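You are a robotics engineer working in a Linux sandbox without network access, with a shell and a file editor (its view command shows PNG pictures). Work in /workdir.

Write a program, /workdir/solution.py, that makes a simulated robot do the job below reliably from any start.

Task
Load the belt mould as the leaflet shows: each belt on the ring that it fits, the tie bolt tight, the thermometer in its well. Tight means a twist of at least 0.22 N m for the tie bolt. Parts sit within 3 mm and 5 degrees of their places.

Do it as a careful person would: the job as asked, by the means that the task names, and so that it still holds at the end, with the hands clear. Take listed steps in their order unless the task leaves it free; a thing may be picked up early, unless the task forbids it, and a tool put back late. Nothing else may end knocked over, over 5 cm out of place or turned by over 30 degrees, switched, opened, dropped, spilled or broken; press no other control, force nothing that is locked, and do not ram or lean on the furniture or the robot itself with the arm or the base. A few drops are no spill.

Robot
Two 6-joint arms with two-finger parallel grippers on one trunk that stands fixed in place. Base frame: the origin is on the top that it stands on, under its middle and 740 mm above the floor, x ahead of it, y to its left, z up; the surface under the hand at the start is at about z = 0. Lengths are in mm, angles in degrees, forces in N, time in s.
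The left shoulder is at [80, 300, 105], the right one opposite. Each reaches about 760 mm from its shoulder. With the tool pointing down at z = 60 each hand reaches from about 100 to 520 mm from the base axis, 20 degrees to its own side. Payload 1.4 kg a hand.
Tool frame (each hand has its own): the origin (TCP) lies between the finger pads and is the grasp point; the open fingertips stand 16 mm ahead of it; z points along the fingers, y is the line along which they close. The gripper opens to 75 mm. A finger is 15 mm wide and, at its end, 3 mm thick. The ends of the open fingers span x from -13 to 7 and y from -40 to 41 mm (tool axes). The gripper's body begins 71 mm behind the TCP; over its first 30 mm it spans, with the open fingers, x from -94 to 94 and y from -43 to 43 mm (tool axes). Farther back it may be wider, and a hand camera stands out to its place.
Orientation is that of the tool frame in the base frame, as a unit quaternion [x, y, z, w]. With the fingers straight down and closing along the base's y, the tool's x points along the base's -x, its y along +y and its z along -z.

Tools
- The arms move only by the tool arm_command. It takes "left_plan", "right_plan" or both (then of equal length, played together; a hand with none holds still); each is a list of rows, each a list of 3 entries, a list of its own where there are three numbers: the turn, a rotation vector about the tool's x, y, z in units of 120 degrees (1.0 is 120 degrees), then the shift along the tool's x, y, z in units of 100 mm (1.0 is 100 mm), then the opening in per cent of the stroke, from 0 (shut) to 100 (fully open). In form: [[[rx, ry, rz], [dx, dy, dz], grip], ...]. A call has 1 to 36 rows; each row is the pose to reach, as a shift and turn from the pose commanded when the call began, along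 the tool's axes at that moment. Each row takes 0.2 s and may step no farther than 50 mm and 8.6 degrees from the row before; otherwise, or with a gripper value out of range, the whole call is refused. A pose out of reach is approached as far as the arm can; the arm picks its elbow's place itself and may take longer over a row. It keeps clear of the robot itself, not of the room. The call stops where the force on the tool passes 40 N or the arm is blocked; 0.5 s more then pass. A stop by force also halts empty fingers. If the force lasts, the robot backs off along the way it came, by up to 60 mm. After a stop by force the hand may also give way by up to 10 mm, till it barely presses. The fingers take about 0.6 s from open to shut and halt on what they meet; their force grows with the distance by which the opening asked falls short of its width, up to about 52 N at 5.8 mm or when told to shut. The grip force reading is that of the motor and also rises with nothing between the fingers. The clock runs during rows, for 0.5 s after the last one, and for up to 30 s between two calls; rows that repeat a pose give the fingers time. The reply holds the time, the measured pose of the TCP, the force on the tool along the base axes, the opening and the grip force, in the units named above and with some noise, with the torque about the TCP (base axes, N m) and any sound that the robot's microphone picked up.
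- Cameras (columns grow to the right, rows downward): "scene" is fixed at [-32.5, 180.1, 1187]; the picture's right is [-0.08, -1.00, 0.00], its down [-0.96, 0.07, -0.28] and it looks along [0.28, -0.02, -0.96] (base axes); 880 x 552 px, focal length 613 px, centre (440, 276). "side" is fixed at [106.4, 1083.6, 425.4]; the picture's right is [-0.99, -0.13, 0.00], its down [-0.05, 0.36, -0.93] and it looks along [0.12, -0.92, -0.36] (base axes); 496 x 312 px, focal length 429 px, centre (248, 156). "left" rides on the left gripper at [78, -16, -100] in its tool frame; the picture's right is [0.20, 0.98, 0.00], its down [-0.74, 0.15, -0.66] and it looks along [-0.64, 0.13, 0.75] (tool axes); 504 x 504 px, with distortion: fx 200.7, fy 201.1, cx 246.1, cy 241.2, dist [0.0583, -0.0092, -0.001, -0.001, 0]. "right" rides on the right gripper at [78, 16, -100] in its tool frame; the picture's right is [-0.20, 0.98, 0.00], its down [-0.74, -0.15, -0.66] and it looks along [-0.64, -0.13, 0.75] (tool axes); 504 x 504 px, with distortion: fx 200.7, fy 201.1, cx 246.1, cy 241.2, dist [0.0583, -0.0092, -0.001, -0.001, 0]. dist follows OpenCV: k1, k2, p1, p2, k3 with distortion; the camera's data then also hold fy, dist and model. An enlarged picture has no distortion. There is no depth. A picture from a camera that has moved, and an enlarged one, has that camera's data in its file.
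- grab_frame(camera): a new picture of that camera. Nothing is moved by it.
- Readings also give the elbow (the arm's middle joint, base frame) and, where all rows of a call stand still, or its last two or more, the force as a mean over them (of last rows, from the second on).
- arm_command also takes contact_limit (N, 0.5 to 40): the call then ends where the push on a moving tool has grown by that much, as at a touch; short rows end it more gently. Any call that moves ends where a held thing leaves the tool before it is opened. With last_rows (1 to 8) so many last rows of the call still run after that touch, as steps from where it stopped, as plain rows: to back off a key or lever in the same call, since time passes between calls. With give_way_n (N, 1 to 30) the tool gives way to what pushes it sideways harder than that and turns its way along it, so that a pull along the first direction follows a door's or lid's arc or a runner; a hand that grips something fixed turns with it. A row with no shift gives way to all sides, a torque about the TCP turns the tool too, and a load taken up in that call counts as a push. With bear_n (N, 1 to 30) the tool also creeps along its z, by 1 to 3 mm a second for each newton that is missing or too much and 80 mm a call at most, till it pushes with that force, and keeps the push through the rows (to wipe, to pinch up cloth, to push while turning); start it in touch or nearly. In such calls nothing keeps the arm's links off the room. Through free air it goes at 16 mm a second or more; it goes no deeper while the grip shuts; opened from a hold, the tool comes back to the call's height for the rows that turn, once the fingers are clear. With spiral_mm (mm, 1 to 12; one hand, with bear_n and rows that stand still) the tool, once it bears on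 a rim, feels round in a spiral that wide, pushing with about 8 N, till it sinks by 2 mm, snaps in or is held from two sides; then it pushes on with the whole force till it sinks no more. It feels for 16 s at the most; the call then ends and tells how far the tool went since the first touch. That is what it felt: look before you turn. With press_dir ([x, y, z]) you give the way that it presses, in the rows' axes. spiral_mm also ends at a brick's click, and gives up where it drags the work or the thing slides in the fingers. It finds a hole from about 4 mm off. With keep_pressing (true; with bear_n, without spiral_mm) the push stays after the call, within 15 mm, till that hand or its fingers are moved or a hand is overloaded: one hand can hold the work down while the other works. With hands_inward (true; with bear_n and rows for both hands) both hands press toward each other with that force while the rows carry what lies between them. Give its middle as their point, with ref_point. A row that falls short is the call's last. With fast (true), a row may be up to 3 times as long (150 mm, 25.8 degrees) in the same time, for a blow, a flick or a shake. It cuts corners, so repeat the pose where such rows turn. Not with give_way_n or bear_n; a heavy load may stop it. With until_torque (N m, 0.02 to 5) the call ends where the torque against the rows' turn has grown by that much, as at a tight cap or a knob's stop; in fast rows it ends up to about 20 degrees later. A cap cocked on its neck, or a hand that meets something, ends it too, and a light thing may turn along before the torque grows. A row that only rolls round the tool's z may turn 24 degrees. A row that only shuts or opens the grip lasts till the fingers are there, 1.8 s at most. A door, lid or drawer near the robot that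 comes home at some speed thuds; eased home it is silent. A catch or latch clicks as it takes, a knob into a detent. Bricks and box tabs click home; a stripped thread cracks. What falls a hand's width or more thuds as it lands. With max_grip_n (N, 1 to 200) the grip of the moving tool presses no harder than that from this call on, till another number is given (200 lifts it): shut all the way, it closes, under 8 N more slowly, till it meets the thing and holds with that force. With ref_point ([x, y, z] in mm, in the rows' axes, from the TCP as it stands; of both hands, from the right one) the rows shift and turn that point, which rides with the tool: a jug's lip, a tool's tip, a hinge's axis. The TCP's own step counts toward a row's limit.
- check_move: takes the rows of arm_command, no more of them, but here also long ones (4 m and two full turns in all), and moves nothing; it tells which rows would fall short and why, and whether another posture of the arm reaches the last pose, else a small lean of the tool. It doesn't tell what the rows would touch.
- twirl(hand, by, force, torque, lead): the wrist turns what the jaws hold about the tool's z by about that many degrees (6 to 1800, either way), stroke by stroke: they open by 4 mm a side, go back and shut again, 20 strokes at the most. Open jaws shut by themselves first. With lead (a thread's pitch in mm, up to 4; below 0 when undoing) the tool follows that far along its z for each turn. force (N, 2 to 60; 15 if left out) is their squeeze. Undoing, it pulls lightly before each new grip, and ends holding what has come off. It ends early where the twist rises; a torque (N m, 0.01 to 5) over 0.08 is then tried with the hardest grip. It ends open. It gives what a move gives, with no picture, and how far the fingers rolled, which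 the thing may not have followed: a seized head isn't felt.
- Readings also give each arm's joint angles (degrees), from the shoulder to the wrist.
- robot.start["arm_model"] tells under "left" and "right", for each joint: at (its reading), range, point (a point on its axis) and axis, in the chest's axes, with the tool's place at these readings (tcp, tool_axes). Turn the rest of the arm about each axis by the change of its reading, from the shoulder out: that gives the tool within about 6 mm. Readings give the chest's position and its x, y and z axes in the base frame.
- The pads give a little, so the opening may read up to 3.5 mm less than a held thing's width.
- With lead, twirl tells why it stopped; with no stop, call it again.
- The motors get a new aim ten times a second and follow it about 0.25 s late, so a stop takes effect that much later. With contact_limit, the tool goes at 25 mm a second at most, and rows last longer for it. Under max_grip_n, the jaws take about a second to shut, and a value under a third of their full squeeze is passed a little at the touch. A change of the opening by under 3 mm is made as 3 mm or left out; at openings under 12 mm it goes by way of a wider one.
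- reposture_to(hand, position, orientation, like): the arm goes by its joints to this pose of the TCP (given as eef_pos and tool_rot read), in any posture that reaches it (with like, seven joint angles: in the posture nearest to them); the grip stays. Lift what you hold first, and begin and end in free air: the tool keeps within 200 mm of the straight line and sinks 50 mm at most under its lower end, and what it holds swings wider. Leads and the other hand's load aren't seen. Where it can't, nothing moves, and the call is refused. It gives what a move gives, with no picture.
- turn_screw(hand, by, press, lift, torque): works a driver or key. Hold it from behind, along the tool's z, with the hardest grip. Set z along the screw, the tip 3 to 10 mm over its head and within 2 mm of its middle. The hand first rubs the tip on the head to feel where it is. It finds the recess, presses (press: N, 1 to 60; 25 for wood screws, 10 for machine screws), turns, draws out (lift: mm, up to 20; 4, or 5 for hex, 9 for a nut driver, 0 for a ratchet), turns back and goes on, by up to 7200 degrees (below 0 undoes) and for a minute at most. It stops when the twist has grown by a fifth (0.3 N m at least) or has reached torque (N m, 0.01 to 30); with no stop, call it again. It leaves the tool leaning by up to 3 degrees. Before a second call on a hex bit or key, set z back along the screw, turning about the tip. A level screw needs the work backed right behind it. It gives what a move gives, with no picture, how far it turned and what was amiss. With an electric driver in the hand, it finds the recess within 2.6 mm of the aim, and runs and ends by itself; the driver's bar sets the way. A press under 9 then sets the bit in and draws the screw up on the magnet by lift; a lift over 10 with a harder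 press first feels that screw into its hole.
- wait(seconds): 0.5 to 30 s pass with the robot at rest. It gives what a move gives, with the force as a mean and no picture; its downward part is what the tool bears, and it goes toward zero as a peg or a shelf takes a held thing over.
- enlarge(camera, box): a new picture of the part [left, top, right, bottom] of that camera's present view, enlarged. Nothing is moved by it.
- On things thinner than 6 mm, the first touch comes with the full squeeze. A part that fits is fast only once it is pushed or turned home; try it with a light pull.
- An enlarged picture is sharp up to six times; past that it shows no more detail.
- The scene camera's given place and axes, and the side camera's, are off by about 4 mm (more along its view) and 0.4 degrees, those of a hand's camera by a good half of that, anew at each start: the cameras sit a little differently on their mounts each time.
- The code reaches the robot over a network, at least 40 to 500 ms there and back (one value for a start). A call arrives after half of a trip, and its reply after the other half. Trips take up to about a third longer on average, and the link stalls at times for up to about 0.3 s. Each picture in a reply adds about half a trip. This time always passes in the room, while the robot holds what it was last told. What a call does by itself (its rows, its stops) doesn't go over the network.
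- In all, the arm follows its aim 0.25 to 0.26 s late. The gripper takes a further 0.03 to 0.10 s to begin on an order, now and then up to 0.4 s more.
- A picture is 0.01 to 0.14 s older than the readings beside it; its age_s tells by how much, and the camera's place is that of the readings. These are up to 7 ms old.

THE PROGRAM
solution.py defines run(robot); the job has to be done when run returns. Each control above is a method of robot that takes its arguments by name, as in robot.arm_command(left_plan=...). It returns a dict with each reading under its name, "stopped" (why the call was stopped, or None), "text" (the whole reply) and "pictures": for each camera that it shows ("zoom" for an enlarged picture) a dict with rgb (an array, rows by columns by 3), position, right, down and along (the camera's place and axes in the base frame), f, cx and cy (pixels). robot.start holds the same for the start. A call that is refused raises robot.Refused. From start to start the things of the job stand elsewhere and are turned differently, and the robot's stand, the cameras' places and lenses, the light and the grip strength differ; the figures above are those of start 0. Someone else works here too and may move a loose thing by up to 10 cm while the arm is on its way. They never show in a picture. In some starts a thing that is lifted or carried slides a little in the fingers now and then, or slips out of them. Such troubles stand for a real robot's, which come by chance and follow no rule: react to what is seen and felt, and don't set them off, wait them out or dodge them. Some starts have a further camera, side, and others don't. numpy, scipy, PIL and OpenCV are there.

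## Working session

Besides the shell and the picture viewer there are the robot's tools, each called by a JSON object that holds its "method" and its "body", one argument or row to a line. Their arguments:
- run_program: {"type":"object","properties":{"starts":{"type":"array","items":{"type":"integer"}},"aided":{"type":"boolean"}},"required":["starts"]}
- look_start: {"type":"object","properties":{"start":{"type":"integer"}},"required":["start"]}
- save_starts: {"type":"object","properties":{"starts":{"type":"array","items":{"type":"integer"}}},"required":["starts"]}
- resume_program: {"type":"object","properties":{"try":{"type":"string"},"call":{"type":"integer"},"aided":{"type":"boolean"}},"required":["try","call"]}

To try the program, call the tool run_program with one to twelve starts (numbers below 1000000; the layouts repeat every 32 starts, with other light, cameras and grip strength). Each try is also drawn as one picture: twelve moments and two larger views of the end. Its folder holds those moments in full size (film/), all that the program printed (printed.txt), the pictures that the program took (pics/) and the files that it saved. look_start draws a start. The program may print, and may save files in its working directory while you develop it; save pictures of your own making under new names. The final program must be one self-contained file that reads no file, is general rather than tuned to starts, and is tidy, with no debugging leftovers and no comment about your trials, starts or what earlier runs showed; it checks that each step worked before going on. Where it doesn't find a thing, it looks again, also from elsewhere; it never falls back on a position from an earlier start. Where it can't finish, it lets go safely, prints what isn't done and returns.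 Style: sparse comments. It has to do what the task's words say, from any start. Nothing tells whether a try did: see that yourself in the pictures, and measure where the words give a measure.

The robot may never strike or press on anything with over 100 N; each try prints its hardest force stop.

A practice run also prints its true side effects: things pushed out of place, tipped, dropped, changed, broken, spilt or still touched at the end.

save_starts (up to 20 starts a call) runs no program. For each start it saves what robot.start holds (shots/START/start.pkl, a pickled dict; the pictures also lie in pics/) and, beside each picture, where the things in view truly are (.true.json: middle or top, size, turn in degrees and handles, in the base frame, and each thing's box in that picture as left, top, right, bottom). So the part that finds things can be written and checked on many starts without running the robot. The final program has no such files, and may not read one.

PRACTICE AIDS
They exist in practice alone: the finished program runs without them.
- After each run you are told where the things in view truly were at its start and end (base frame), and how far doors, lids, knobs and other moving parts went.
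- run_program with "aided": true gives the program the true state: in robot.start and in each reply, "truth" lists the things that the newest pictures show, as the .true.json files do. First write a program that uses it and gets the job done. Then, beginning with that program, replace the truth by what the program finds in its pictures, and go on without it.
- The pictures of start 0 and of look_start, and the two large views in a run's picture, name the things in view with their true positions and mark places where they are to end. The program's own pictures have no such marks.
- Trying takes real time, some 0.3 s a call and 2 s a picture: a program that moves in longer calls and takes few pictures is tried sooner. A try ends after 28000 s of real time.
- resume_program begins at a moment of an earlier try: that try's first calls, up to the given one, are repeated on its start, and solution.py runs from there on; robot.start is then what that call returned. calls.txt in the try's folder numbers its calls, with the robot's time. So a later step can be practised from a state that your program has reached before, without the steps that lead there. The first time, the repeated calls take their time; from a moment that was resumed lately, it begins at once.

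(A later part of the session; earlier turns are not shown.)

```bash
cd /workdir && cat dev/p10*.py dev/p20*.py dev/p40*.py
```

```text
"""Loads the belt mould: rings with their belts, cover, collar, tie bolt, thermometer."""
from copy import copy

import cv2
import numpy as np
from scipy import fft
from scipy.sparse.csgraph import dijkstra
from scipy.spatial import ConvexHull
from scipy.spatial.distance import cdist
from scipy.spatial.transform import Rotation

UP = np.array([0.0, 0.0, 1.0])
inv = np.linalg.inv
norm = np.linalg.norm


# ---------------------------------------------------------------- geometry

def rx(a):
    c, s = np.cos(np.radians(a)), np.sin(np.radians(a))
    return np.array([[1, 0, 0], [0, c, -s], [0, s, c]])


def ry(a):
    c, s = np.cos(np.radians(a)), np.sin(np.radians(a))
    return np.array([[c, 0, s], [0, 1, 0], [-s, 0, c]])


def rz(a):
    c, s = np.cos(np.radians(a)), np.sin(np.radians(a))
    return np.array([[c, -s, 0], [s, c, 0], [0, 0, 1]])


def rot(vector):
    return Rotation.from_rotvec(vector, degrees=True).as_matrix()


def rotvec(R):
    return Rotation.from_matrix(R).as_rotvec(degrees=True)


def pose(R=np.eye(3), p=(0, 0, 0)):
    T = np.eye(4)
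    T[:3, :3], T[:3, 3] = R, p
    return T


def shift(x=0.0, y=0.0, z=0.0):
    return pose(p=(x, y, z))


def apply(T, points):
    return np.asarray(points) @ T[:3, :3].T + T[:3, 3]


def about(R, point):
    return pose(R, point - R @ point)


def unit(v):
    v = np.asarray(v, float)
    return v / np.maximum(norm(v, axis=-1, keepdims=True), 1e-12)


def angle(a, b):
    return np.degrees(np.arccos(np.clip(unit(a) @ unit(b), -1, 1)))


def bearing(v):
    return np.degrees(np.arctan2(v[1], v[0]))


def wrap(a):
    return (a + 180) % 360 - 180


def swing(a, b):
    """The least rotation that takes direction a to direction b."""
    axis = np.cross(a, b)
    if norm(axis) < 1e-9:
        axis = np.cross(a, [0.6, 0.8, 0.01])
    return rot(unit(axis) * angle(a, b))


def blend(A, B, t):
    R = A[:3, :3] @ rot(rotvec(A[:3, :3].T @ B[:3, :3]) * t)
    return pose(R, A[:3, 3] + (B[:3, 3] - A[:3, 3]) * t)


def gap(A, B):
    return norm(A[:3, 3] - B[:3, 3]), norm(rotvec(A[:3, :3].T @ B[:3, :3]))



# ---------------------------------------------------------------- shapes
# Each shape gives its edges, what it hides from an eye, and its distance from points.
# An edge point is (place, tangent, radius); a slender shaft gives its middle line and its radius.

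def columns(*values):
    return np.stack(np.broadcast_arrays(*values), -1)


class Lathe:
    """A solid of revolution about z, from its outline of (radius, height)."""

    def __init__(self, outline, faint=()):
        self.outline = np.array(outline, float)
        self.faint = faint
        self.radius, self.top = self.outline.max(0)
        self.foot = self.outline[:, 1].min()
        self.centre = np.array([0, 0, (self.top + self.foot) / 2])
        self.bound = np.hypot(self.radius, (self.top - self.foot) / 2)
        size = ((self.top - self.foot) * 10 + 5, self.radius * 10 + 5)
        section = np.zeros(np.int32(size), np.uint8)
        cv2.fillPoly(section, [np.int32(np.round((self.outline - [0, self.foot]) * 10 + [0, 2]))], 1)
        self.section = cv2.erode(section, np.ones((3, 3), np.uint8)) > 0

    def inside(self, p):
        r = np.clip(np.hypot(p[..., 0], p[..., 1]) * 10 + 0.5, 0, self.section.shape[1] - 1)
        z = np.clip((p[..., 2] - self.foot) * 10 + 2.5, 0, self.section.shape[0] - 1)
        return self.section[z.astype(int), r.astype(int)]

    def hides(self, points, eye):
        ray = unit(eye - points)
        along = ((self.centre - points) * ray).sum(1)
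        half = self.bound ** 2 - norm(points + along[:, None] * ray - self.centre, axis=1) ** 2
        half = np.sqrt(np.maximum(half, 0))
        near, far = np.maximum(along - half, 0.3), np.minimum(along + half, norm(eye - points, axis=1))
        hidden = np.zeros(len(points), bool)
        i = np.flatnonzero(far > near)
        t = near[i, None] + (far - near)[i, None] * np.linspace(0, 1, 48) ** 1.7
        hidden[i] = self.inside(points[i, None] + t[..., None] * ray[i, None]).any(1)
        return hidden

    def edges(self, eye, step):
        found = []
        facing, away = np.arctan2(eye[1], eye[0]), np.hypot(eye[0], eye[1])
        for i, (r, z) in enumerate(self.outline):
            if r > 0 and i not in self.faint:
                a = facing + np.linspace(0, 2 * np.pi, max(12, int(2 * np.pi * r / step)), endpoint=False)
                found.append(columns(r * np.cos(a), r * np.sin(a), z, -np.sin(a), np.cos(a), 0, 0))
            r2, z2 = self.outline[(i + 1) % len(self.outline)]
            if r == r2 and z2 - z > 2 and 0 < r < away:
                slender = z2 - z > 15 * r
                h = np.linspace(z, z2, max(2, int((z2 - z) / step * (1 + slender))) + 2)[1:-1]
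                for a in [facing] if slender else facing + np.arccos(r / away) * np.array([1, -1]):
                    lift = slender * r * (eye[2] - h) / away
                    found.append(columns(r * np.cos(a), r * np.sin(a), h + lift, 0, 0, 1, r * slender))
        return np.vstack(found)

    def distance(self, p):
        side = np.roll(self.outline, -1, 0) - self.outline
        d = np.stack([np.hypot(p[:, 0], p[:, 1]), p[:, 2]], -1)[:, None] - self.outline
        t = np.clip((d * side).sum(-1) / (side ** 2).sum(-1), 0, 1)
        return norm(d - t[..., None] * side, axis=-1).min(1) * np.where(self.inside(p), -1, 1)


class Hull:
    """A convex solid; its edges are those of the given chains of corners."""

    def __init__(self, corners, chains=()):
        corners = np.array(corners, float)
        self.planes = np.unique(ConvexHull(corners).equations.round(5), axis=0)
        self.lines = [(corners[i], corners[j]) for chain in chains for i, j in zip(chain, chain[1:])]
        self.centre = (corners.min(0) + corners.max(0)) / 2
        self.bound = norm(corners - self.centre, axis=1).max()

    def hides(self, points, eye):
        depth = points @ self.planes[:, :3].T + self.planes[:, 3] + 0.15
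        rate = (eye - points) @ self.planes[:, :3].T + 1e-9
        enter = np.where(rate < 0, -depth / rate, 0).max(1, initial=0)
        leave = np.where(rate > 0, -depth / rate, 1).min(1, initial=1)
        return leave > enter

    def edges(self, eye, step):
        found = []
        for a, b in self.lines:
            t = np.linspace(0.06, 0.94, max(3, int(norm(b - a) / step / 1.5)))
            found.append(columns(*(a + np.outer(t, b - a)).T, *unit(b - a), 0))
        return np.vstack(found)

    def distance(self, p):
        return (p @ self.planes[:, :3].T + self.planes[:, 3]).max(1)


def block(length, width, height, bevel):
    """A box that stands on z = 0, with a bevel round its top."""
    levels = [(bevel, height), (0, height - bevel), (0, min(bevel, 1.0))]
    corners = [(i * (length / 2 - inset), j * (width / 2 - inset), z)
               for inset, z in levels for i, j in ((1, 1), (-1, 1), (-1, -1), (1, -1))]
    return Hull(corners, [(k, k + 1, k + 2, k + 3, k) for k in (0, 4, 8)])


class Body:
    """Shapes fixed to one another."""

    def __init__(self, *members):
        members = [m if isinstance(m, tuple) else (m, np.eye(4)) for m in members]
        self.members = [(shape, T, inv(T)) for shape, T in members]
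        centres = np.array([apply(T, shape.centre) for shape, T in members])
        bounds = np.array([shape.bound for shape, _ in members])
        self.centre = centres[bounds.argmax()]
        self.bound = (norm(centres - self.centre, axis=1) + bounds).max()

    def hides(self, points, eye):
        return np.any([shape.hides(apply(back, points), apply(back, eye)) for shape, _, back in self.members], 0)

    def edges(self, eye, step):
        found = [(shape.edges(apply(back, eye), step), T) for shape, T, back in self.members]
        return np.vstack([np.c_[apply(T, e[:, :3]), e[:, 3:6] @ T[:3, :3].T, e[:, 6]] for e, T in found])

    def distance(self, p):
        return np.min([shape.distance(apply(back, p)) for shape, _, back in self.members], 0)


class Balls:
    """A cluster of balls, as it stands for an arm."""

    def __init__(self, centres, radii):
        self.centres, self.radii = centres, radii
        self.centre = centres.mean(0)
        self.bound = (norm(centres - self.centre, axis=1) + radii).max()

    def hides(self, points, eye):
        far = norm(points - eye, axis=1, keepdims=True)
        along = np.clip((points - eye) / far @ (self.centres - eye).T, 0, far)
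        return (norm(self.centres - eye, axis=1) ** 2 - along ** 2 < self.radii ** 2).any(1)

    def distance(self, p):
        return (cdist(p, self.centres) - self.radii).min(1)


def post(radius, foot, top):
    return Lathe([(0, foot), (radius, foot), (radius, top), (0, top)])


def spigot(z):
    return [(9, z), (9, z + 3.2), (7.4, z + 5), (6.25, z + 5), (4.75, z + 3)]


def ring(size):
    r = size / 2
    return Lathe([(4.75, 0), (r, 0.5), (r, 8), (r - 4, 8), (r - 4, 18.75), (r - 5.57, 21)] + spigot(21),
                 faint=(0, 3, 6))


def belt(size):
    return Lathe([(size / 2 - 3.3, 0), (size / 2, 0), (size / 2, 12), (size / 2 - 3.3, 12)])


def well(radius, foot, top, hole):
    return Lathe([(radius, foot), (radius, top - 1), (radius - 1, top), (hole + 2, top), (hole, top - 3),
                  (hole, foot)], faint=(5,))


WELL_AT = np.array([68.0, 0.0, 48.0])
COVER = Lathe([(4.75, 0), (19, 0.5), (19, 13), (18, 14)] + spigot(14), faint=(0, 4))
COLLAR = Lathe([(4.75, 0), (14, 0.5), (14, 15), (13, 16), (6.75, 16), (4.75, 14)], faint=(0,))
BASE = Body(block(180, 120, 18, 2), Lathe([(4.75, 18)] + spigot(18), faint=(0,)),
            (well(10, 18, 48, 2.5), shift(WELL_AT[0])))
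HOLDER = Body(block(130, 60, 12, 1.5), (well(10, 12, 90, 4.75), shift(-35)), (well(10, 12, 42, 2.5), shift(36)))
LEAFLET = Hull([(x, y, z) for y, z in ((-96, 0), (53, 265), (96, 0)) for x in (-210, 210)], [(0, 1, 3, 2, 0)])
ROLL = post(80, 0, 40)
BOARD = Hull([(x, y, z) for x in (-900, 900) for y in (105, 300) for z in (0, 150)])
PEDESTAL = Lathe([(0, 0), (50, 0), (50, 45), (0, 45)])
MAST = Lathe([(0, 0), (58, 0), (58, 45), (38, 70), (38, 600), (0, 600)])
# The bolt and the thermometer have their origin at the tip and their z towards the head.
BOLT = Lathe([(0, 0), (2.8, 0), (4, 2.5), (4, 144), (10, 144), (11, 145), (11, 154), (19, 154), (19, 170),
              (0, 170)], faint=(1, 2, 3, 4, 6))
THERMOMETER = Lathe([(0, 0), (1.9, 3), (1.9, 50.5), (5.5, 50.5), (5.5, 55.5), (17.5, 55.5), (19, 57), (19, 68),
                     (0, 68)], faint=(1, 2, 4))
FINGER = Hull([(-33.4, 0.7, -18.8), (-6.5, -0.4, 12.1), (5, 0.2, 14.5), (5.9, 2.6, 13.8), (6.2, 7.3, -13.5),
               (6.5, 0, -13), (6.5, 0, -45), (-55, 0, -45), (-6, 2.6, 12), (-55, 12, -45), (6.3, 12, -30)],
              [(0, 1, 2, 3, 4)])
FINGER_ROOT = Hull([(6.2, 7.3, -13.5), (6.5, 24.5, -55), (6.5, 0, -13.5), (6.5, 0, -71), (6.5, 27, -66),
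                    (-33, 0, -19), (-78, 0, -71), (-78, 26, -66), (-33, 7, -19)], [(0, 1)])
PALM = Hull([(x, y, z) for x in (-94, -12) for y in (-52, 52) for z in (-60, -200)])


def fingers(opening):
    mirror = pose(np.diag([1.0, -1.0, 1.0]))
    return Body(*[(shape, M @ shift(0, opening / 2))
                  for shape in (FINGER, FINGER_ROOT) for M in (np.eye(4), mirror)])


# ---------------------------------------------------------------- kinematics

SIDES = {'left': 1, 'right': -1}
LOWEST = np.array([-145.0, -85, 5, -85, -85, -114])
HIGHEST = np.array([145.0, 115, 172, 86, 85, 114])
LINKS = [((0, 0, 64), 2), ((20, 0, 41), 1), ((0, 0, 264), 1), ((245, 0, 60), 1), ((74, 0, 0), 2), ((0, 0, 0), 0)]
FLANGE = pose(ry(90), (166.27, 0, -44))


def arm_foot(hand):
    return np.array([60.0, 300.0 * SIDES[hand], 0.0])


def link_frames(hand, q):
    """Frames of the six links and of the tool, for joint angles q of any leading shape."""
    a = np.radians(np.asarray(q, float) - [0, 0, 90, 0, 0, 0])
    frames = [shift(*arm_foot(hand))]
    for j, (offset, axis) in enumerate(LINKS):
        step = np.tile(shift(*offset), a.shape[:-1] + (1, 1))
        u, v = (axis + 1) % 3, (axis + 2) % 3
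        step[..., u, u] = step[..., v, v] = np.cos(a[..., j])
        step[..., v, u] = np.sin(a[..., j])
        step[..., u, v] = -step[..., v, u]
        frames.append(frames[-1] @ step)
    return frames[1:] + [frames[-1] @ FLANGE]


def forward(hand, q):
    return link_frames(hand, q)[-1]


def inverse(hand, T):
    """Joint angles for tool poses T of any leading shape; nan where out of reach."""
    R = T[..., :3, :3]
    x, y, z = np.moveaxis(T[..., :3, 3] - R @ [44, 0, 166.27] - arm_foot(hand) - 105 * UP, -1, 0)
    turn = np.arctan2(y, x)
    radial = np.stack([np.cos(turn), np.sin(turn), 0 * turn], -1)
    across = np.stack([-np.sin(turn), np.cos(turn), 0 * turn], -1)
    sway = np.arcsin(np.clip((R[..., 2] * across).sum(-1), -1, 1))
    pitch = np.arctan2(-R[..., 2, 2], (R[..., 2] * radial).sum(-1))
    roll = np.arctan2((R[..., 0] * across).sum(-1), (R[..., 1] * across).sum(-1))
    u, v = np.hypot(x, y) - 20 - 74 * np.cos(pitch), z + 74 * np.sin(pitch)
    fore = np.hypot(245, 60)
    cosine = (u * u + v * v - 264 ** 2 - fore ** 2) / (2 * 264 * fore)
    bend = np.arccos(np.where(np.abs(cosine) <= 1, cosine, np.nan))
    lean = np.arctan2(u, v) - np.arctan2(fore * np.sin(bend), 264 + fore * cosine)
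    elbow = bend + np.arctan2(60, 245)
    return np.degrees(np.stack([turn, lean, elbow, pitch - lean - elbow + np.pi / 2, sway, roll], -1))


def slack(q):
    """Degrees left to the nearest joint limit."""
    return np.nan_to_num(np.minimum(q - LOWEST, HIGHEST - q).min(-1), nan=-99)


def downward(point, yaw, tilt=0.0):
    """A tool pose with the fingers down, leaning by tilt towards the bearing yaw."""
    return pose(rz(yaw) @ ry(180 - tilt), point)


def beads(a, b, count):
    return np.linspace(a, b, count)


ARM_BALLS = [
    (1, beads((0, 0, 0, 50), (0, 0, 264, 50), 7)),
    (2, beads((55, 0, 55, 40), (245, 0, 60, 42), 5)),
    (3, np.array([(50, 0, 0, 40), (74, 0, 45, 40)])),
    (5, beads((10, 0, 0, 38), (60, 0, 0, 33), 3))]
FINGER_BALLS = np.vstack([
    beads((4, 1.5, 13, 2), (3, 3.5, -14, 4), 6), beads((-5, 1.5, 12, 2), (-30, 4, -17, 4), 7),
    beads((-1, 1.5, 13, 2), (-14, 4, -15, 4), 4),
    beads((-1, 6, -26, 8), (-6, 14, -58, 15), 3), beads((-36, 6, -28, 8), (-60, 14, -58, 15), 3),
    beads((-18, 6, -26, 8), (-33, 14, -58, 15), 3)])


def body_balls(hand):
    """Balls (x, y, z, radius) that cover the gripper's body and its camera, in the tool frame."""
    side = -16 * SIDES[hand]
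    body = [(x, y, -86, 18) for x in (-76, -50, -22) for y in (-30, 0, 30)]
    return np.vstack([body, beads((86, side, -108, 21), (10, side / 2, -125, 14), 4)])


def hand_balls(hand, opening):
    finger = FINGER_BALLS + [0, opening / 2, 0, 0]
    return np.vstack([finger, finger * [1, -1, 1, 1], body_balls(hand)])


def load_balls(shape, T):
    """Balls that cover a turned part, held at the pose T."""
    balls = []
    for z in np.linspace(shape.foot + 3, shape.top - 3, int((shape.top - shape.foot) / 11) + 2):
        r = np.flatnonzero(shape.section[int(z * 10) - 25:int(z * 10) + 30].any(0)).max() / 10
        around = circle(r - 3)[0][::6] if r > 7 else np.zeros(1)
        balls.append(columns(around.real, around.imag, z, 3.5 if r > 7 else r + 1))
    balls = np.vstack(balls)
    return np.c_[apply(T, balls[:, :3]), balls[:, 3]]


def arm_balls(hand, q, carried):
    """Centres and radii of the balls that cover the arm and what rides with its tool."""
    frames = link_frames(hand, q)
    groups = ARM_BALLS + [(6, carried)]
    centres = [balls[:, :3] @ np.swapaxes(frames[i][..., :3, :3], -1, -2) + frames[i][..., None, :3, 3]
               for i, balls in groups]
    return np.concatenate(centres, -2), np.concatenate([balls[:, 3] for _, balls in groups])
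```

```bash
cd /workdir && cat dev/p30*.py dev/p35*.py
```

```text
# ---------------------------------------------------------------- pictures

def sample(image, px):
    flat = px.reshape(-1, 2).astype(np.float32)
    padded = np.resize(flat, (-(-len(flat) // 1024), 1024, 2))
    values = cv2.remap(image, padded, None, cv2.INTER_LINEAR)
    return values.reshape(-1, *image.shape[2:])[:len(flat)].reshape(*px.shape[:-1], *image.shape[2:])


def lab_of(rgb):
    return cv2.cvtColor(rgb.astype(np.float32) / 255, cv2.COLOR_RGB2Lab)


class Edges:
    """The edges of a colour picture; ridges holds their direction as a doubled angle.

    With steel, they are those of grey and black things against colour, without highlights.
    """

    def __init__(self, rgb, steel=False):
        light, a, b = cv2.split(lab_of(rgb))
        channels = light, 0.7 * a, 0.7 * b
        if steel:
            red, green, blue = cv2.split(np.log(rgb.astype(np.float32) + 25))
            channels = np.minimum(light, 38), 45 * (red - blue), 25 * (red - green)
        smooth = cv2.merge([cv2.GaussianBlur(c, (0, 0), sigma) for c, sigma in zip(channels, (0.9, 1.1, 1.1))])
        self.gx = cv2.Scharr(smooth, -1, 1, 0, scale=1 / 32)
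        self.gy = cv2.Scharr(smooth, -1, 0, 1, scale=1 / 32)
        total = np.ones((1, 3))
        a, b = cv2.transform(self.gx ** 2 - self.gy ** 2, total), cv2.transform(2 * self.gx * self.gy, total)
        power = cv2.magnitude(a, b) + 1e-9
        strength = np.sqrt(power)
        self.floor = float(np.clip(2.5 * np.median(strength[::3, ::3]), 0.45, 1.3))
        dx, dy = cv2.polarToCart(None, cv2.phase(a, b) / 2)
        x, y = np.meshgrid(*[np.arange(n, dtype=np.float32) for n in rgb.shape[1::-1]], sparse=True)
        ahead = cv2.remap(strength, x + dx, y + dy, cv2.INTER_LINEAR)
        behind = cv2.remap(strength, x - dx, y - dy, cv2.INTER_LINEAR)
        weight = np.clip(strength / self.floor - 1, 0, 1) * (strength >= ahead) * (strength > behind)
        self.ridges = np.dstack([weight * a / power, weight * b / power])
        self.blurred = {}

    def oriented(self, sigma):
        if sigma not in self.blurred:
            self.blurred[sigma] = cv2.GaussianBlur(self.ridges, (0, 0), sigma) * np.float32(2.5 * sigma)
        return self.blurred[sigma]

    def edge_offsets(self, px, normals, reach):
        """How far along each normal the nearest clear edge lies (nan where there is none)."""
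        steps = np.arange(-np.ceil(reach) - 1, np.ceil(reach) + 1.1, 0.5)
        at = px[:, None] + steps[:, None] * normals[:, None]
        gx, gy = sample(self.gx, at), sample(self.gy, at)
        nx, ny = normals[:, 0, None, None], normals[:, 1, None, None]
        across, lengthwise = norm(gx * nx + gy * ny, axis=2), norm(gy * nx - gx * ny, axis=2)
        left, mid, right = across[:, :-4], across[:, 2:-2], across[:, 4:]
        peak = (mid >= across[:, 1:-3]) & (mid > across[:, 3:-1]) & (mid > self.floor)
        peak &= lengthwise[:, 2:-2] < 0.6 * mid
        merit = peak * np.minimum(mid / self.floor, 4) ** 0.5 * np.exp(-(steps[2:-2] / reach) ** 2 * 2)
        best = np.arange(len(px)), merit.argmax(1)
        bend = np.minimum(left[best] - 2 * mid[best] + right[best], -1e-6)
        fine = np.clip(0.5 * (left[best] - right[best]) / bend, -0.5, 0.5)
        return np.where(merit[best] > 0, steps[2:-2][best[1]] + fine, np.nan)

    def bar_offsets(self, px, normals, radii, reach):
        """How far along each normal the middle of a bar lies, whose sides may seem to be drawn in."""
        steps = np.arange(-reach - 0.5, reach + 0.6, 0.25)
        halves = np.outer(radii, [0.55, 0.7, 0.85, 1.0]) + 0.4
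        at = px[:, None, None] + (steps[:, None] + np.multiply.outer([-1, 1], halves[:, None]))[..., None] * normals[:, None, None]
        nx, ny = normals.T[..., None, None, None]
        before, after = sample(self.gx, at) * nx + sample(self.gy, at) * ny
        strength = np.sqrt(np.maximum(-(before * after).sum(-1), 0)).mean(-1)
        best = strength.argmax(1)
        clear = (strength.max(1) > 0.5 * self.floor) & (0 < best) & (best < len(steps) - 1)
        return np.where(clear, steps[best], np.nan)


class View:
    """A picture with its camera's pose T, and the shapes known to stand in the way."""

    def __init__(self, picture, camera=None):
        self.rgb, self.camera = picture['rgb'], camera
        self.size = np.array(self.rgb.shape[1::-1])
        axes = np.array([picture['right'], picture['down'], picture['along']]).T
        self.T = pose(rot(rotvec(axes)), picture['position'])
        self.f = np.array([picture['f'], picture.get('fy', picture['f'])])
        self.c = np.array([picture['cx'], picture['cy']]) - 0.5
        self.dist = picture.get('dist')
        self.screens, self.traced, self.edges = [], {}, None

    def part(self, point, radius, steel=False):
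        """The part of the view round a point, with its edges."""
        centre, half = self.project(point), radius * self.scale(point) * 1.2 + 12
        low = np.int32(np.clip((centre - half) // 48 * 48, 0, self.size - 48))
        high = np.int32(np.clip((centre + half) // 48 * 48 + 48, low + 48, self.size))
        part, key = copy(self), (*low, *high, steel)
        part.rgb, part.c, part.size = self.rgb[low[1]:high[1], low[0]:high[0]], self.c - low, high - low
        if key not in self.traced:
            if sum(edges.gx.size for edges in self.traced.values()) > 3e6:
                self.traced.clear()
            self.traced[key] = Edges(part.rgb, steel)
        part.edges = self.traced[key]
        return part

    def colours(self, px):
        return lab_of(sample(self.rgb, px)[None])[0]

    @property
    def eye(self):
        return self.T[:3, 3]

    def project(self, points):
        p = (points - self.eye) @ self.T[:3, :3]
        xy = p[..., :2] / np.maximum(p[..., 2:], 1.0)
        if self.dist is not None:
            k1, k2, p1, p2, k3 = self.dist
            xy = np.clip(xy, -2, 2)
            x, y, r2 = xy[..., 0], xy[..., 1], np.minimum((xy ** 2).sum(-1), 4.0)
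            k = 1 + r2 * (k1 + r2 * (k2 + r2 * k3))
            xy = np.stack([x * k + 2 * p1 * x * y + p2 * (r2 + 2 * x * x),
                           y * k + 2 * p2 * x * y + p1 * (r2 + 2 * y * y)], -1)
        return xy * self.f + self.c

    def rays(self, px):
        xy = (np.asarray(px, float) - self.c) / self.f
        if self.dist is not None:
            flat = cv2.undistortPoints(xy.reshape(-1, 1, 2), np.eye(3), np.array(self.dist, float))
            xy = flat.reshape(xy.shape)
        return np.concatenate([xy, np.ones_like(xy[..., :1])], -1) @ self.T[:3, :3].T

    def ground(self, px, z=0.0):
        ray = self.rays(px)
        return self.eye + ray * ((z - self.eye[2]) / ray[..., 2:])

    def scale(self, points):
        """Pixels per mm."""
        return self.f[0] / np.maximum((points - self.eye) @ self.T[:3, 2], 20.0)

    def shows(self, points, screens=()):
        px = self.project(points)
        seen = ((px > 3) & (px < self.size - 4)).all(-1) & ((points - self.eye) @ self.T[:3, 2] > 10)
        rays = unit(points - self.eye)
        for screen, S in self.screens + list(screens):
            towards = apply(S, screen.centre) - self.eye
            behind = np.flatnonzero(seen & (towards @ towards - (rays @ towards) ** 2 < screen.bound ** 2))
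            for k in range(0, len(behind), 4000):
                i = behind[k:k + 4000]
                seen[i] = ~screen.hides(apply(inv(S), points[i]), apply(inv(S), self.eye))
        return seen


class Contour:
    """The visible edges of a shape at pose T in one view, as points in the base frame."""

    def __init__(self, view, shape, T, spacing=5.0, most=700):
        self.view = view
        eye = apply(inv(T), view.eye)
        edges = shape.edges(eye, max(spacing / view.scale(apply(T, shape.centre)), 0.6))
        edges = edges[np.linspace(0, len(edges) - 1, min(len(edges), 2 * most)).astype(int)]
        edges = edges[~shape.hides(edges[:, :3], eye)]
        shown = view.shows(apply(T, edges[:, :3]))
        self.share = shown.sum() / max(len(edges), 1)
        self.points = apply(T, edges[shown, :3])
        self.px, self.radii = view.project(self.points), edges[shown, 6] * view.scale(self.points)
        along = unit(view.project(self.points + 0.1 * edges[shown, 3:6] @ T[:3, :3].T) - self.px)
        self.normals = np.c_[-along[:, 1], along[:, 0]]
        self.double = np.c_[self.normals[:, 0] ** 2 - self.normals[:, 1] ** 2,
                            2 * self.normals[:, 0] * self.normals[:, 1]].astype(np.float32)
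        self.sides = self.normals * (0.8 * self.radii * np.resize([1, 1, -1, -1], len(self.px)))[:, None]

    def scores(self, px, sigma, every=1):
        """How well the picture's edges match, for many placings px of these points."""
        match = (sample(self.view.edges.oriented(sigma), px + self.sides[::every]) * self.double[::every]).sum(-1)
        return np.clip(match, -0.3, 1.0).mean(-1)

    def offsets(self, reach):
        offsets = self.view.edges.edge_offsets(self.px, self.normals, reach)
        bar = self.radii > 0
        if bar.any():
            offsets[bar] = self.view.edges.bar_offsets(self.px[bar], self.normals[bar], self.radii[bar], reach)
        return offsets

    def support(self, reach=1.3):
        return float(np.mean(np.abs(self.offsets(reach + 1)) < reach))


def freedom(shifts, turns=(0, 0, 0), axes=np.eye(3)):
    """Rows of likely motions (mm, degrees) along and about the given axes."""
    rows = [np.r_[axes[:, i] * s, 0, 0, 0] for i, s in enumerate(shifts) if s]
    rows += [np.r_[0, 0, 0, axes[:, i] * s] for i, s in enumerate(turns) if s]
    return np.array(rows)


def moved(points, motions, pivot):
    R = Rotation.from_rotvec(motions[:, 3:], degrees=True).as_matrix()
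    return (points - pivot) @ R.transpose(0, 2, 1) + pivot + motions[:, None, :3]


def displaced(T, motion, pivot):
    return shift(*motion[:3]) @ about(rot(motion[3:]), pivot) @ T


class Fit:
    """A shape's pose found from the edges in a view, as amounts x of the free motions."""

    def __init__(self, view, shape, T, free, steel=False, search=True):
        self.shape, self.free, self.pivot = shape, free, apply(T, shape.centre)
        self.view = view.part(self.pivot, shape.bound + 2 * norm(free[:, :3], axis=0).max(), steel)
        self.start = self.T = T
        self.support = self.share = best = 0.0
        for seed in self.search() if search else [np.zeros(len(free))]:
            x, contour, firmness = self.refine(seed)
            if contour and contour.support() * contour.share ** 0.3 > best:
                self.T, self.x, self.firmness = self.at(x), x, firmness
                self.support, self.share = contour.support(), contour.share
                self.count = self.support * len(contour.px)
                best = self.support * self.share ** 0.3

    def at(self, x):
        return displaced(self.start, x @ self.free, self.pivot)

    def contour(self, x, **options):
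        contour = Contour(self.view, self.shape, self.at(x), **options)
        return contour if len(contour.px) >= 8 else None

    def placed(self, contour, x, xs, every=1):
        rest = apply(self.start @ inv(self.at(x)), contour.points[::every])
        return self.view.project(moved(rest, xs @ self.free, self.pivot))

    def slopes(self, contour, x):
        px = self.placed(contour, x, x + np.vstack([0 * x, 0.01 * np.eye(len(x))]))
        return ((px[1:] - px[0]) * contour.normals).sum(-1).T * 100

    def search(self):
        """Particles over the free motions, on ever sharper edges; gives a few distinct poses."""
        n = len(self.free)
        x = np.zeros(n)
        contour = self.contour(x, most=200)
        if not contour:
            return []
        slopes = self.slopes(contour, x)
        stiffness = slopes.T @ slopes / len(slopes)
        widest = np.sqrt(np.linalg.eigvalsh(stiffness)[-1])
        blurs = [s for s in (12.0, 8.0, 5.0, 3.0) if s < widest / 2.5] + [2.0, 1.3]
        random = np.random.default_rng(0)
        xs = random.normal(size=(800 * len(blurs), n))
        xs[0] = 0
        for level, blur in enumerate(blurs):
            jitter = np.linalg.cholesky(inv(stiffness / blur ** 2 + 4 * np.eye(n)))
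            if level:
                x = xs[0]
                contour = self.contour(x, most=200)
                if not contour:
                    return []
            for _ in range(3):
                every = 3 if len(xs) > 1000 else 1
                merit = contour.scores(self.placed(contour, x, xs, every), blur, every) - 0.006 * (xs ** 2).sum(1)
                elite = self.distinct(xs[np.argsort(-merit)[:300]], stiffness, 0.8 * blur, 20)
                children = np.repeat(elite, 20, 0)
                xs = np.vstack([elite, children + random.normal(size=children.shape) @ jitter.T * 0.7])
        return self.distinct(elite, stiffness, 2.0, 3)

    @staticmethod
    def distinct(xs, stiffness, apart, most):
        kept = []
        while len(xs) and len(kept) < most:
            kept.append(xs[0])
            d = xs - xs[0]
            xs = xs[((d @ stiffness) * d).sum(1) > apart ** 2]
        return np.array(kept)

    def refine(self, x):
        for reach in (3.5, 2.5, 1.5):
            contour = self.contour(x)
            if not contour:
                return x, None, None
            offsets = contour.offsets(reach)
            J, offsets = self.slopes(contour, x)[~np.isnan(offsets)], offsets[~np.isnan(offsets)]
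            step = 0 * x
            for _ in range(4):
                weight = 0.3 / (1 + ((offsets - J @ step) / (0.35 * reach)) ** 2) ** 2
                H = (J.T * weight) @ J
                step = np.linalg.solve(H + np.eye(len(x)), (J.T * weight) @ offsets - x)
            x = x + step
        return x, self.contour(x), H / (weight.sum() + 1e-9)


def stitched(wide, tiles, zoom):
    """One large picture from enlarged parts of a wide one."""
    size = np.int32(np.array(wide['rgb'].shape[1::-1]) * zoom)
    whole = dict(wide, f=wide['f'] * zoom, cx=wide['cx'] * zoom, cy=wide['cy'] * zoom)
    whole['rgb'] = cv2.resize(wide['rgb'], tuple(size), interpolation=cv2.INTER_CUBIC)
    for tile in tiles:
        k = whole['f'] / tile['f']
        M = np.array([[k, 0, whole['cx'] - 0.5 - k * (tile['cx'] - 0.5)],
                      [0, k, whole['cy'] - 0.5 - k * (tile['cy'] - 0.5)]])
        inside = cv2.warpAffine(np.ones(tile['rgb'].shape[:2], np.uint8), M, tuple(size), flags=cv2.INTER_NEAREST)
        part = cv2.warpAffine(tile['rgb'], M, tuple(size), flags=cv2.INTER_CUBIC, borderMode=cv2.BORDER_REPLICATE)
        gain = np.divide(cv2.mean(whole['rgb'], inside)[:3], cv2.mean(part, inside)[:3])
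        cv2.copyTo(cv2.transform(part, np.diag(gain)), inside, whole['rgb'])
    return whole


# ---------------------------------------------------------------- finding things

SIZES = (60, 54, 48, 42, 36)
ROUND = {f'{kind} {size}': make(size) for size in SIZES for kind, make in (('ring', ring), ('belt', belt))}
ROUND.update(cover=COVER, collar=COLLAR)
SHAPES = dict(ROUND, base=BASE, holder=HOLDER, bolt=BOLT, thermometer=THERMOMETER, leaflet=LEAFLET, roll=ROLL)
RODS = ('bolt', 'thermometer')
ON_DIAL = pose(rx(180), (0, 0, 68))
ON_TABLE = freedom((5, 5, 0))

# Where to look (radius, height) and the ranges of lightness, chroma and hue to be seen there.
PAINTS = {f'ring {size}': ((size / 4 + 2, 21), (45, 101), (0, 20), None) for size in SIZES}
PAINTS.update({'belt 60': ((28.4, 12), (20, 95), (22, 130), (120, 175)),
               'belt 54': ((25.4, 12), (20, 95), (18, 130), (220, 300)),
               'belt 48': ((22.4, 12), (50, 101), (0, 24), None),
               'belt 42': ((19.4, 12), (15, 85), (30, 130), (10, 52)),
               'belt 36': ((16.4, 12), (35, 95), (40, 130), (45, 80)),
               'cover': ((14, 14), (0, 62), (0, 20), None),
               'collar': ((10, 16), (35, 101), (32, 130), (65, 105)),
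               'bolt': ((17, 162), (0, 45), (0, 22), None),
               'thermometer': ((12, 56), (25, 101), (0, 28), None),
               'base': ((40, 18), (10, 80), (0, 20), None),
               'holder': ((20, 12), (15, 90), (20, 130), (235, 310)),
               'roll': ((50, 40), (60, 101), (0, 20), None)})


def colourful(lab):
    """True on the wooden top and other coloured things, false on paper, metal and the robot."""
    return (np.hypot(lab[..., 1], lab[..., 2]) > 18) & (lab[..., 0] > 22)


def painted(view, name, T):
    (radius, z), *ranges = PAINTS[name]
    a = np.linspace(0, 2 * np.pi, 24, endpoint=False)
    points = apply(T, np.c_[radius * np.cos(a), radius * np.sin(a), np.full(24, z)])
    lab = view.colours(view.project(points))[view.shows(points)]
    values = lab[:, 0], np.hypot(lab[:, 1], lab[:, 2]), np.degrees(np.arctan2(lab[:, 2], lab[:, 1])) % 360
    right = np.all([(span[0] <= v) & (v <= span[1]) for v, span in zip(values, ranges) if span], 0)
    return right.sum() > 0.4 * len(right)


def merit(name, fit):
    """How well a fit stands for the named thing: by its edges, its colour and the table round it."""
    view = fit.view
    contour = Contour(view, fit.shape, fit.T, most=150)
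    if len(contour.px) < 8:
        return 0.0
    aside = contour.normals * (1.5 + 3 * view.scale(fit.T[:3, 3]) + contour.radii)[:, None]
    px = np.vstack([contour.px + aside, contour.px - aside])
    points = view.ground(px, -1.0)
    around = px[view.shows(points, [(fit.shape, fit.T)])]
    table = colourful(view.colours(around)).mean() if len(around) else 0
    shaft = (np.abs(contour.offsets(3)) < 2)[contour.radii > 0]
    doubts = min(1, 0.45 + 0.65 * table), 1 if painted(view, name, fit.T) else 0.6, (shaft.sum() + 4) / (len(shaft) + 4)
    return fit.support * fit.share ** 0.3 * np.prod(doubts)


def circle(radius):
    outward = np.exp(2j * np.pi * np.arange(60) / 60)
    return radius * outward, outward


def strokes(*lines):
    """Points and outward normals (as complex numbers) of clockwise lines (x, y, x, y), mirrored in x."""
    parts = [np.linspace(a + 1j * b, c + 1j * d, int(np.hypot(c - a, d - b) / 2.5) + 2) for a, b, c, d in lines]
    points = np.concatenate(parts)
    outward = np.concatenate([1j * np.exp(1j * np.angle(np.gradient(p))) for p in parts])
    return np.r_[points, points.conj()], np.r_[outward, outward.conj()]


def rectangle(length, width):
    x, y = length / 2, width / 2
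    return strokes((-x, 0, -x, y), (-x, y, x, y), (x, y, x, 0))


def lying(middle, height, incline):
    """The pose of a rod that lies along x, given a point of its axis and how its head is raised."""
    return shift(z=height) @ pose(ry(90 - incline)) @ shift(z=-middle)


PLATES = {'base': rectangle(178, 118), 'holder': rectangle(129, 59)}
LYING = {'bolt': (strokes((-80, 3.2, 55, 3.2), (68, 8, 68, 18), (70, 19, 84, 19), (85, 18, 85, 0)), 4,
                  [lying(85, 12, 6), lying(85, 18, 9), lying(85, 17, 1)]),
         'thermometer': (strokes((-30, 1.9, 12, 1.9), (20, 6, 20, 18), (22, 19, 33, 19), (35, 18, 35, 0)), 10,
                         [lying(34, 12, 19), lying(34, 20, 0), lying(34, 16, 10)])}


def rod_freedom(T, reach=4.0, turn=6.0):
    along = unit(T[:3, 2] * [1, 1, 0])
    return freedom((reach, reach, 3), (0, turn, turn), np.c_[along, np.cross(UP, along), UP])


class Search:
    """Seeks things in a view by their outlines, with the view laid out flat on the table."""

    def __init__(self, view, low=(-150, -800), high=(860, 800)):
        self.view, self.low = view, np.array(low, float)
        x, y = np.meshgrid(np.arange(low[0], high[0], 4.0), np.arange(low[1], high[1], 4.0))
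        points = np.stack([x + 1.5, y + 1.5, np.full_like(x, 13)], -1)
        px = cv2.resize(view.project(points).astype(np.float32), None, fx=4, fy=4)
        flat = cv2.remap(view.rgb, px, None, cv2.INTER_LINEAR, borderMode=cv2.BORDER_REPLICATE)
        seen = view.shows(points.reshape(-1, 3)).reshape(x.shape).astype(np.float32)
        table = cv2.GaussianBlur(colourful(lab_of(flat)).astype(np.float32), (0, 0), 0.8)
        self.levels = {}
        for level, cell, blur in (('fine', 2, 1.6), ('coarse', 4, 4.0), ('steel', 2, 2.0)):
            mask = cv2.resize(seen, None, fx=4 / cell, fy=4 / cell)
            field = Edges(flat, level == 'steel').oriented(blur)[::cell, ::cell] @ np.complex64([1, 1j])
            layers = np.array([field / np.maximum(np.abs(field), 1), table[::cell, ::cell] - 0.5]) * mask
            self.levels[level] = cell, fft.fft2(layers, [fft.next_fast_len(n + 100 // cell) for n in mask.shape])
        radii = np.arange(12.5, 31, 1.5)
        self.circles = [(T, radii[i]) for T, i in self.matches([circle(r) for r in radii], [0], 'fine', 50, 12)]

    def matches(self, outlines, yaws, level, most, apart, grey=False):
        """The best places (pose, number of the outline) of any of the outlines."""
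        cell, spectra = self.levels[level]
        best, which = np.zeros(spectra.shape[1:], np.float32), np.zeros(spectra.shape[1:], int)
        trials = [(i, yaw) for i in range(len(outlines)) for yaw in yaws]
        for k, (i, yaw) in enumerate(trials):
            points, outward = np.array(outlines[i]) * np.exp(1j * np.radians(yaw))
            kernel = np.zeros(spectra.shape, np.complex64)
            for layer, offset, weight in ((0, 0, outward ** 2), (1, 3 * cell, 0.4), (1, -cell, -0.6 * grey)):
                at = (points + offset * outward) / cell
                np.add.at(kernel[layer], (np.rint(at.imag).astype(int), np.rint(at.real).astype(int)), weight)
            score = fft.ifft2((spectra * fft.fft2(kernel).conj()).sum(0)).real / len(points)
            which[score > best] = k
            best = np.maximum(best, score)
        found = []
        while len(found) < most and best.max() > 0.3:
            row, column = np.unravel_index(best.argmax(), best.shape)
            i, yaw = trials[which[row, column]]
            found.append((pose(rz(yaw), (*(self.low + [column * cell, row * cell]), 0)), i))
            cv2.circle(best, (int(column), int(row)), int(apart / cell), 0, -1)
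        return found

    def glance(self, name, T, span):
        """A quick match of a thing near the pose T: its score and its pose."""
        shape = SHAPES[name]
        middle = apply(T, shape.centre)
        view = self.view.part(middle, max(shape.bound, 35) + span, name in RODS)
        contour = Contour(view, shape, T, most=80)
        if contour.share < 0.4:
            return 0.0, T
        offsets = np.mgrid[-span:span + 1:1.25, -span:span + 1:1.25, 0:1].reshape(3, -1).T
        steps = view.project(middle + offsets) - view.project(middle)
        scores = contour.scores(contour.px + steps[:, None], max(1.3, round(view.scale(middle))))
        T = shift(*offsets[scores.argmax()]) @ T
        return scores.max() * (1 if painted(view, name, T) else 0.5), T

    def guesses(self, name):
        """Groups of rough poses of a thing: (poses, their freedom, how far off, how many to try)."""
        if name in ROUND or name == 'thermometer':
            rest = ON_DIAL if name == 'thermometer' else np.eye(4)
            yield [T @ rest for T, radius in self.circles if -7.5 < radius - SHAPES[name].radius < 4], ON_TABLE, 10, 3
        if name in PLATES:
            places = self.matches([PLATES[name]], range(0, 180, 5), 'coarse', 6, 25, grey=name == 'base')
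            poses = [T @ pose(rz(yaw)) for T, _ in places for yaw in (-2, 0, 2, 178, 180, 182)]
            yield poses, freedom((4, 4, 0), (0, 0, 2.5)), 8, 6
        if name == 'roll':
            yield [T for T, _ in self.matches([circle(82)], [0], 'coarse', 4, 30)], ON_TABLE, 28, 2
        if name in RODS:
            outline, step, rests = LYING[name]
            places = self.matches([outline], range(0, 360, step), 'steel', 20, 10, grey=True)
            yield [T @ pose(rz(yaw)) @ rest for T, _ in places for yaw in (0, 180) for rest in rests], None, 10, 5

    def candidates(self, name, allowed):
        """Poses that the named thing may have, as (merit, name, pose)."""
        for poses, free, span, count in self.guesses(name):
            glances = sorted((self.glance(name, T, span) for T in poses if allowed(name, T)), key=lambda g: -g[0])
            for T in [T for score, T in glances[:count] if score > 0.15]:
                moves = rod_freedom(T) if free is None else free
                fit = Fit(self.view, SHAPES[name], T, moves, name in RODS, search=name in RODS)
                yield merit(name, fit), name, fit.T
```

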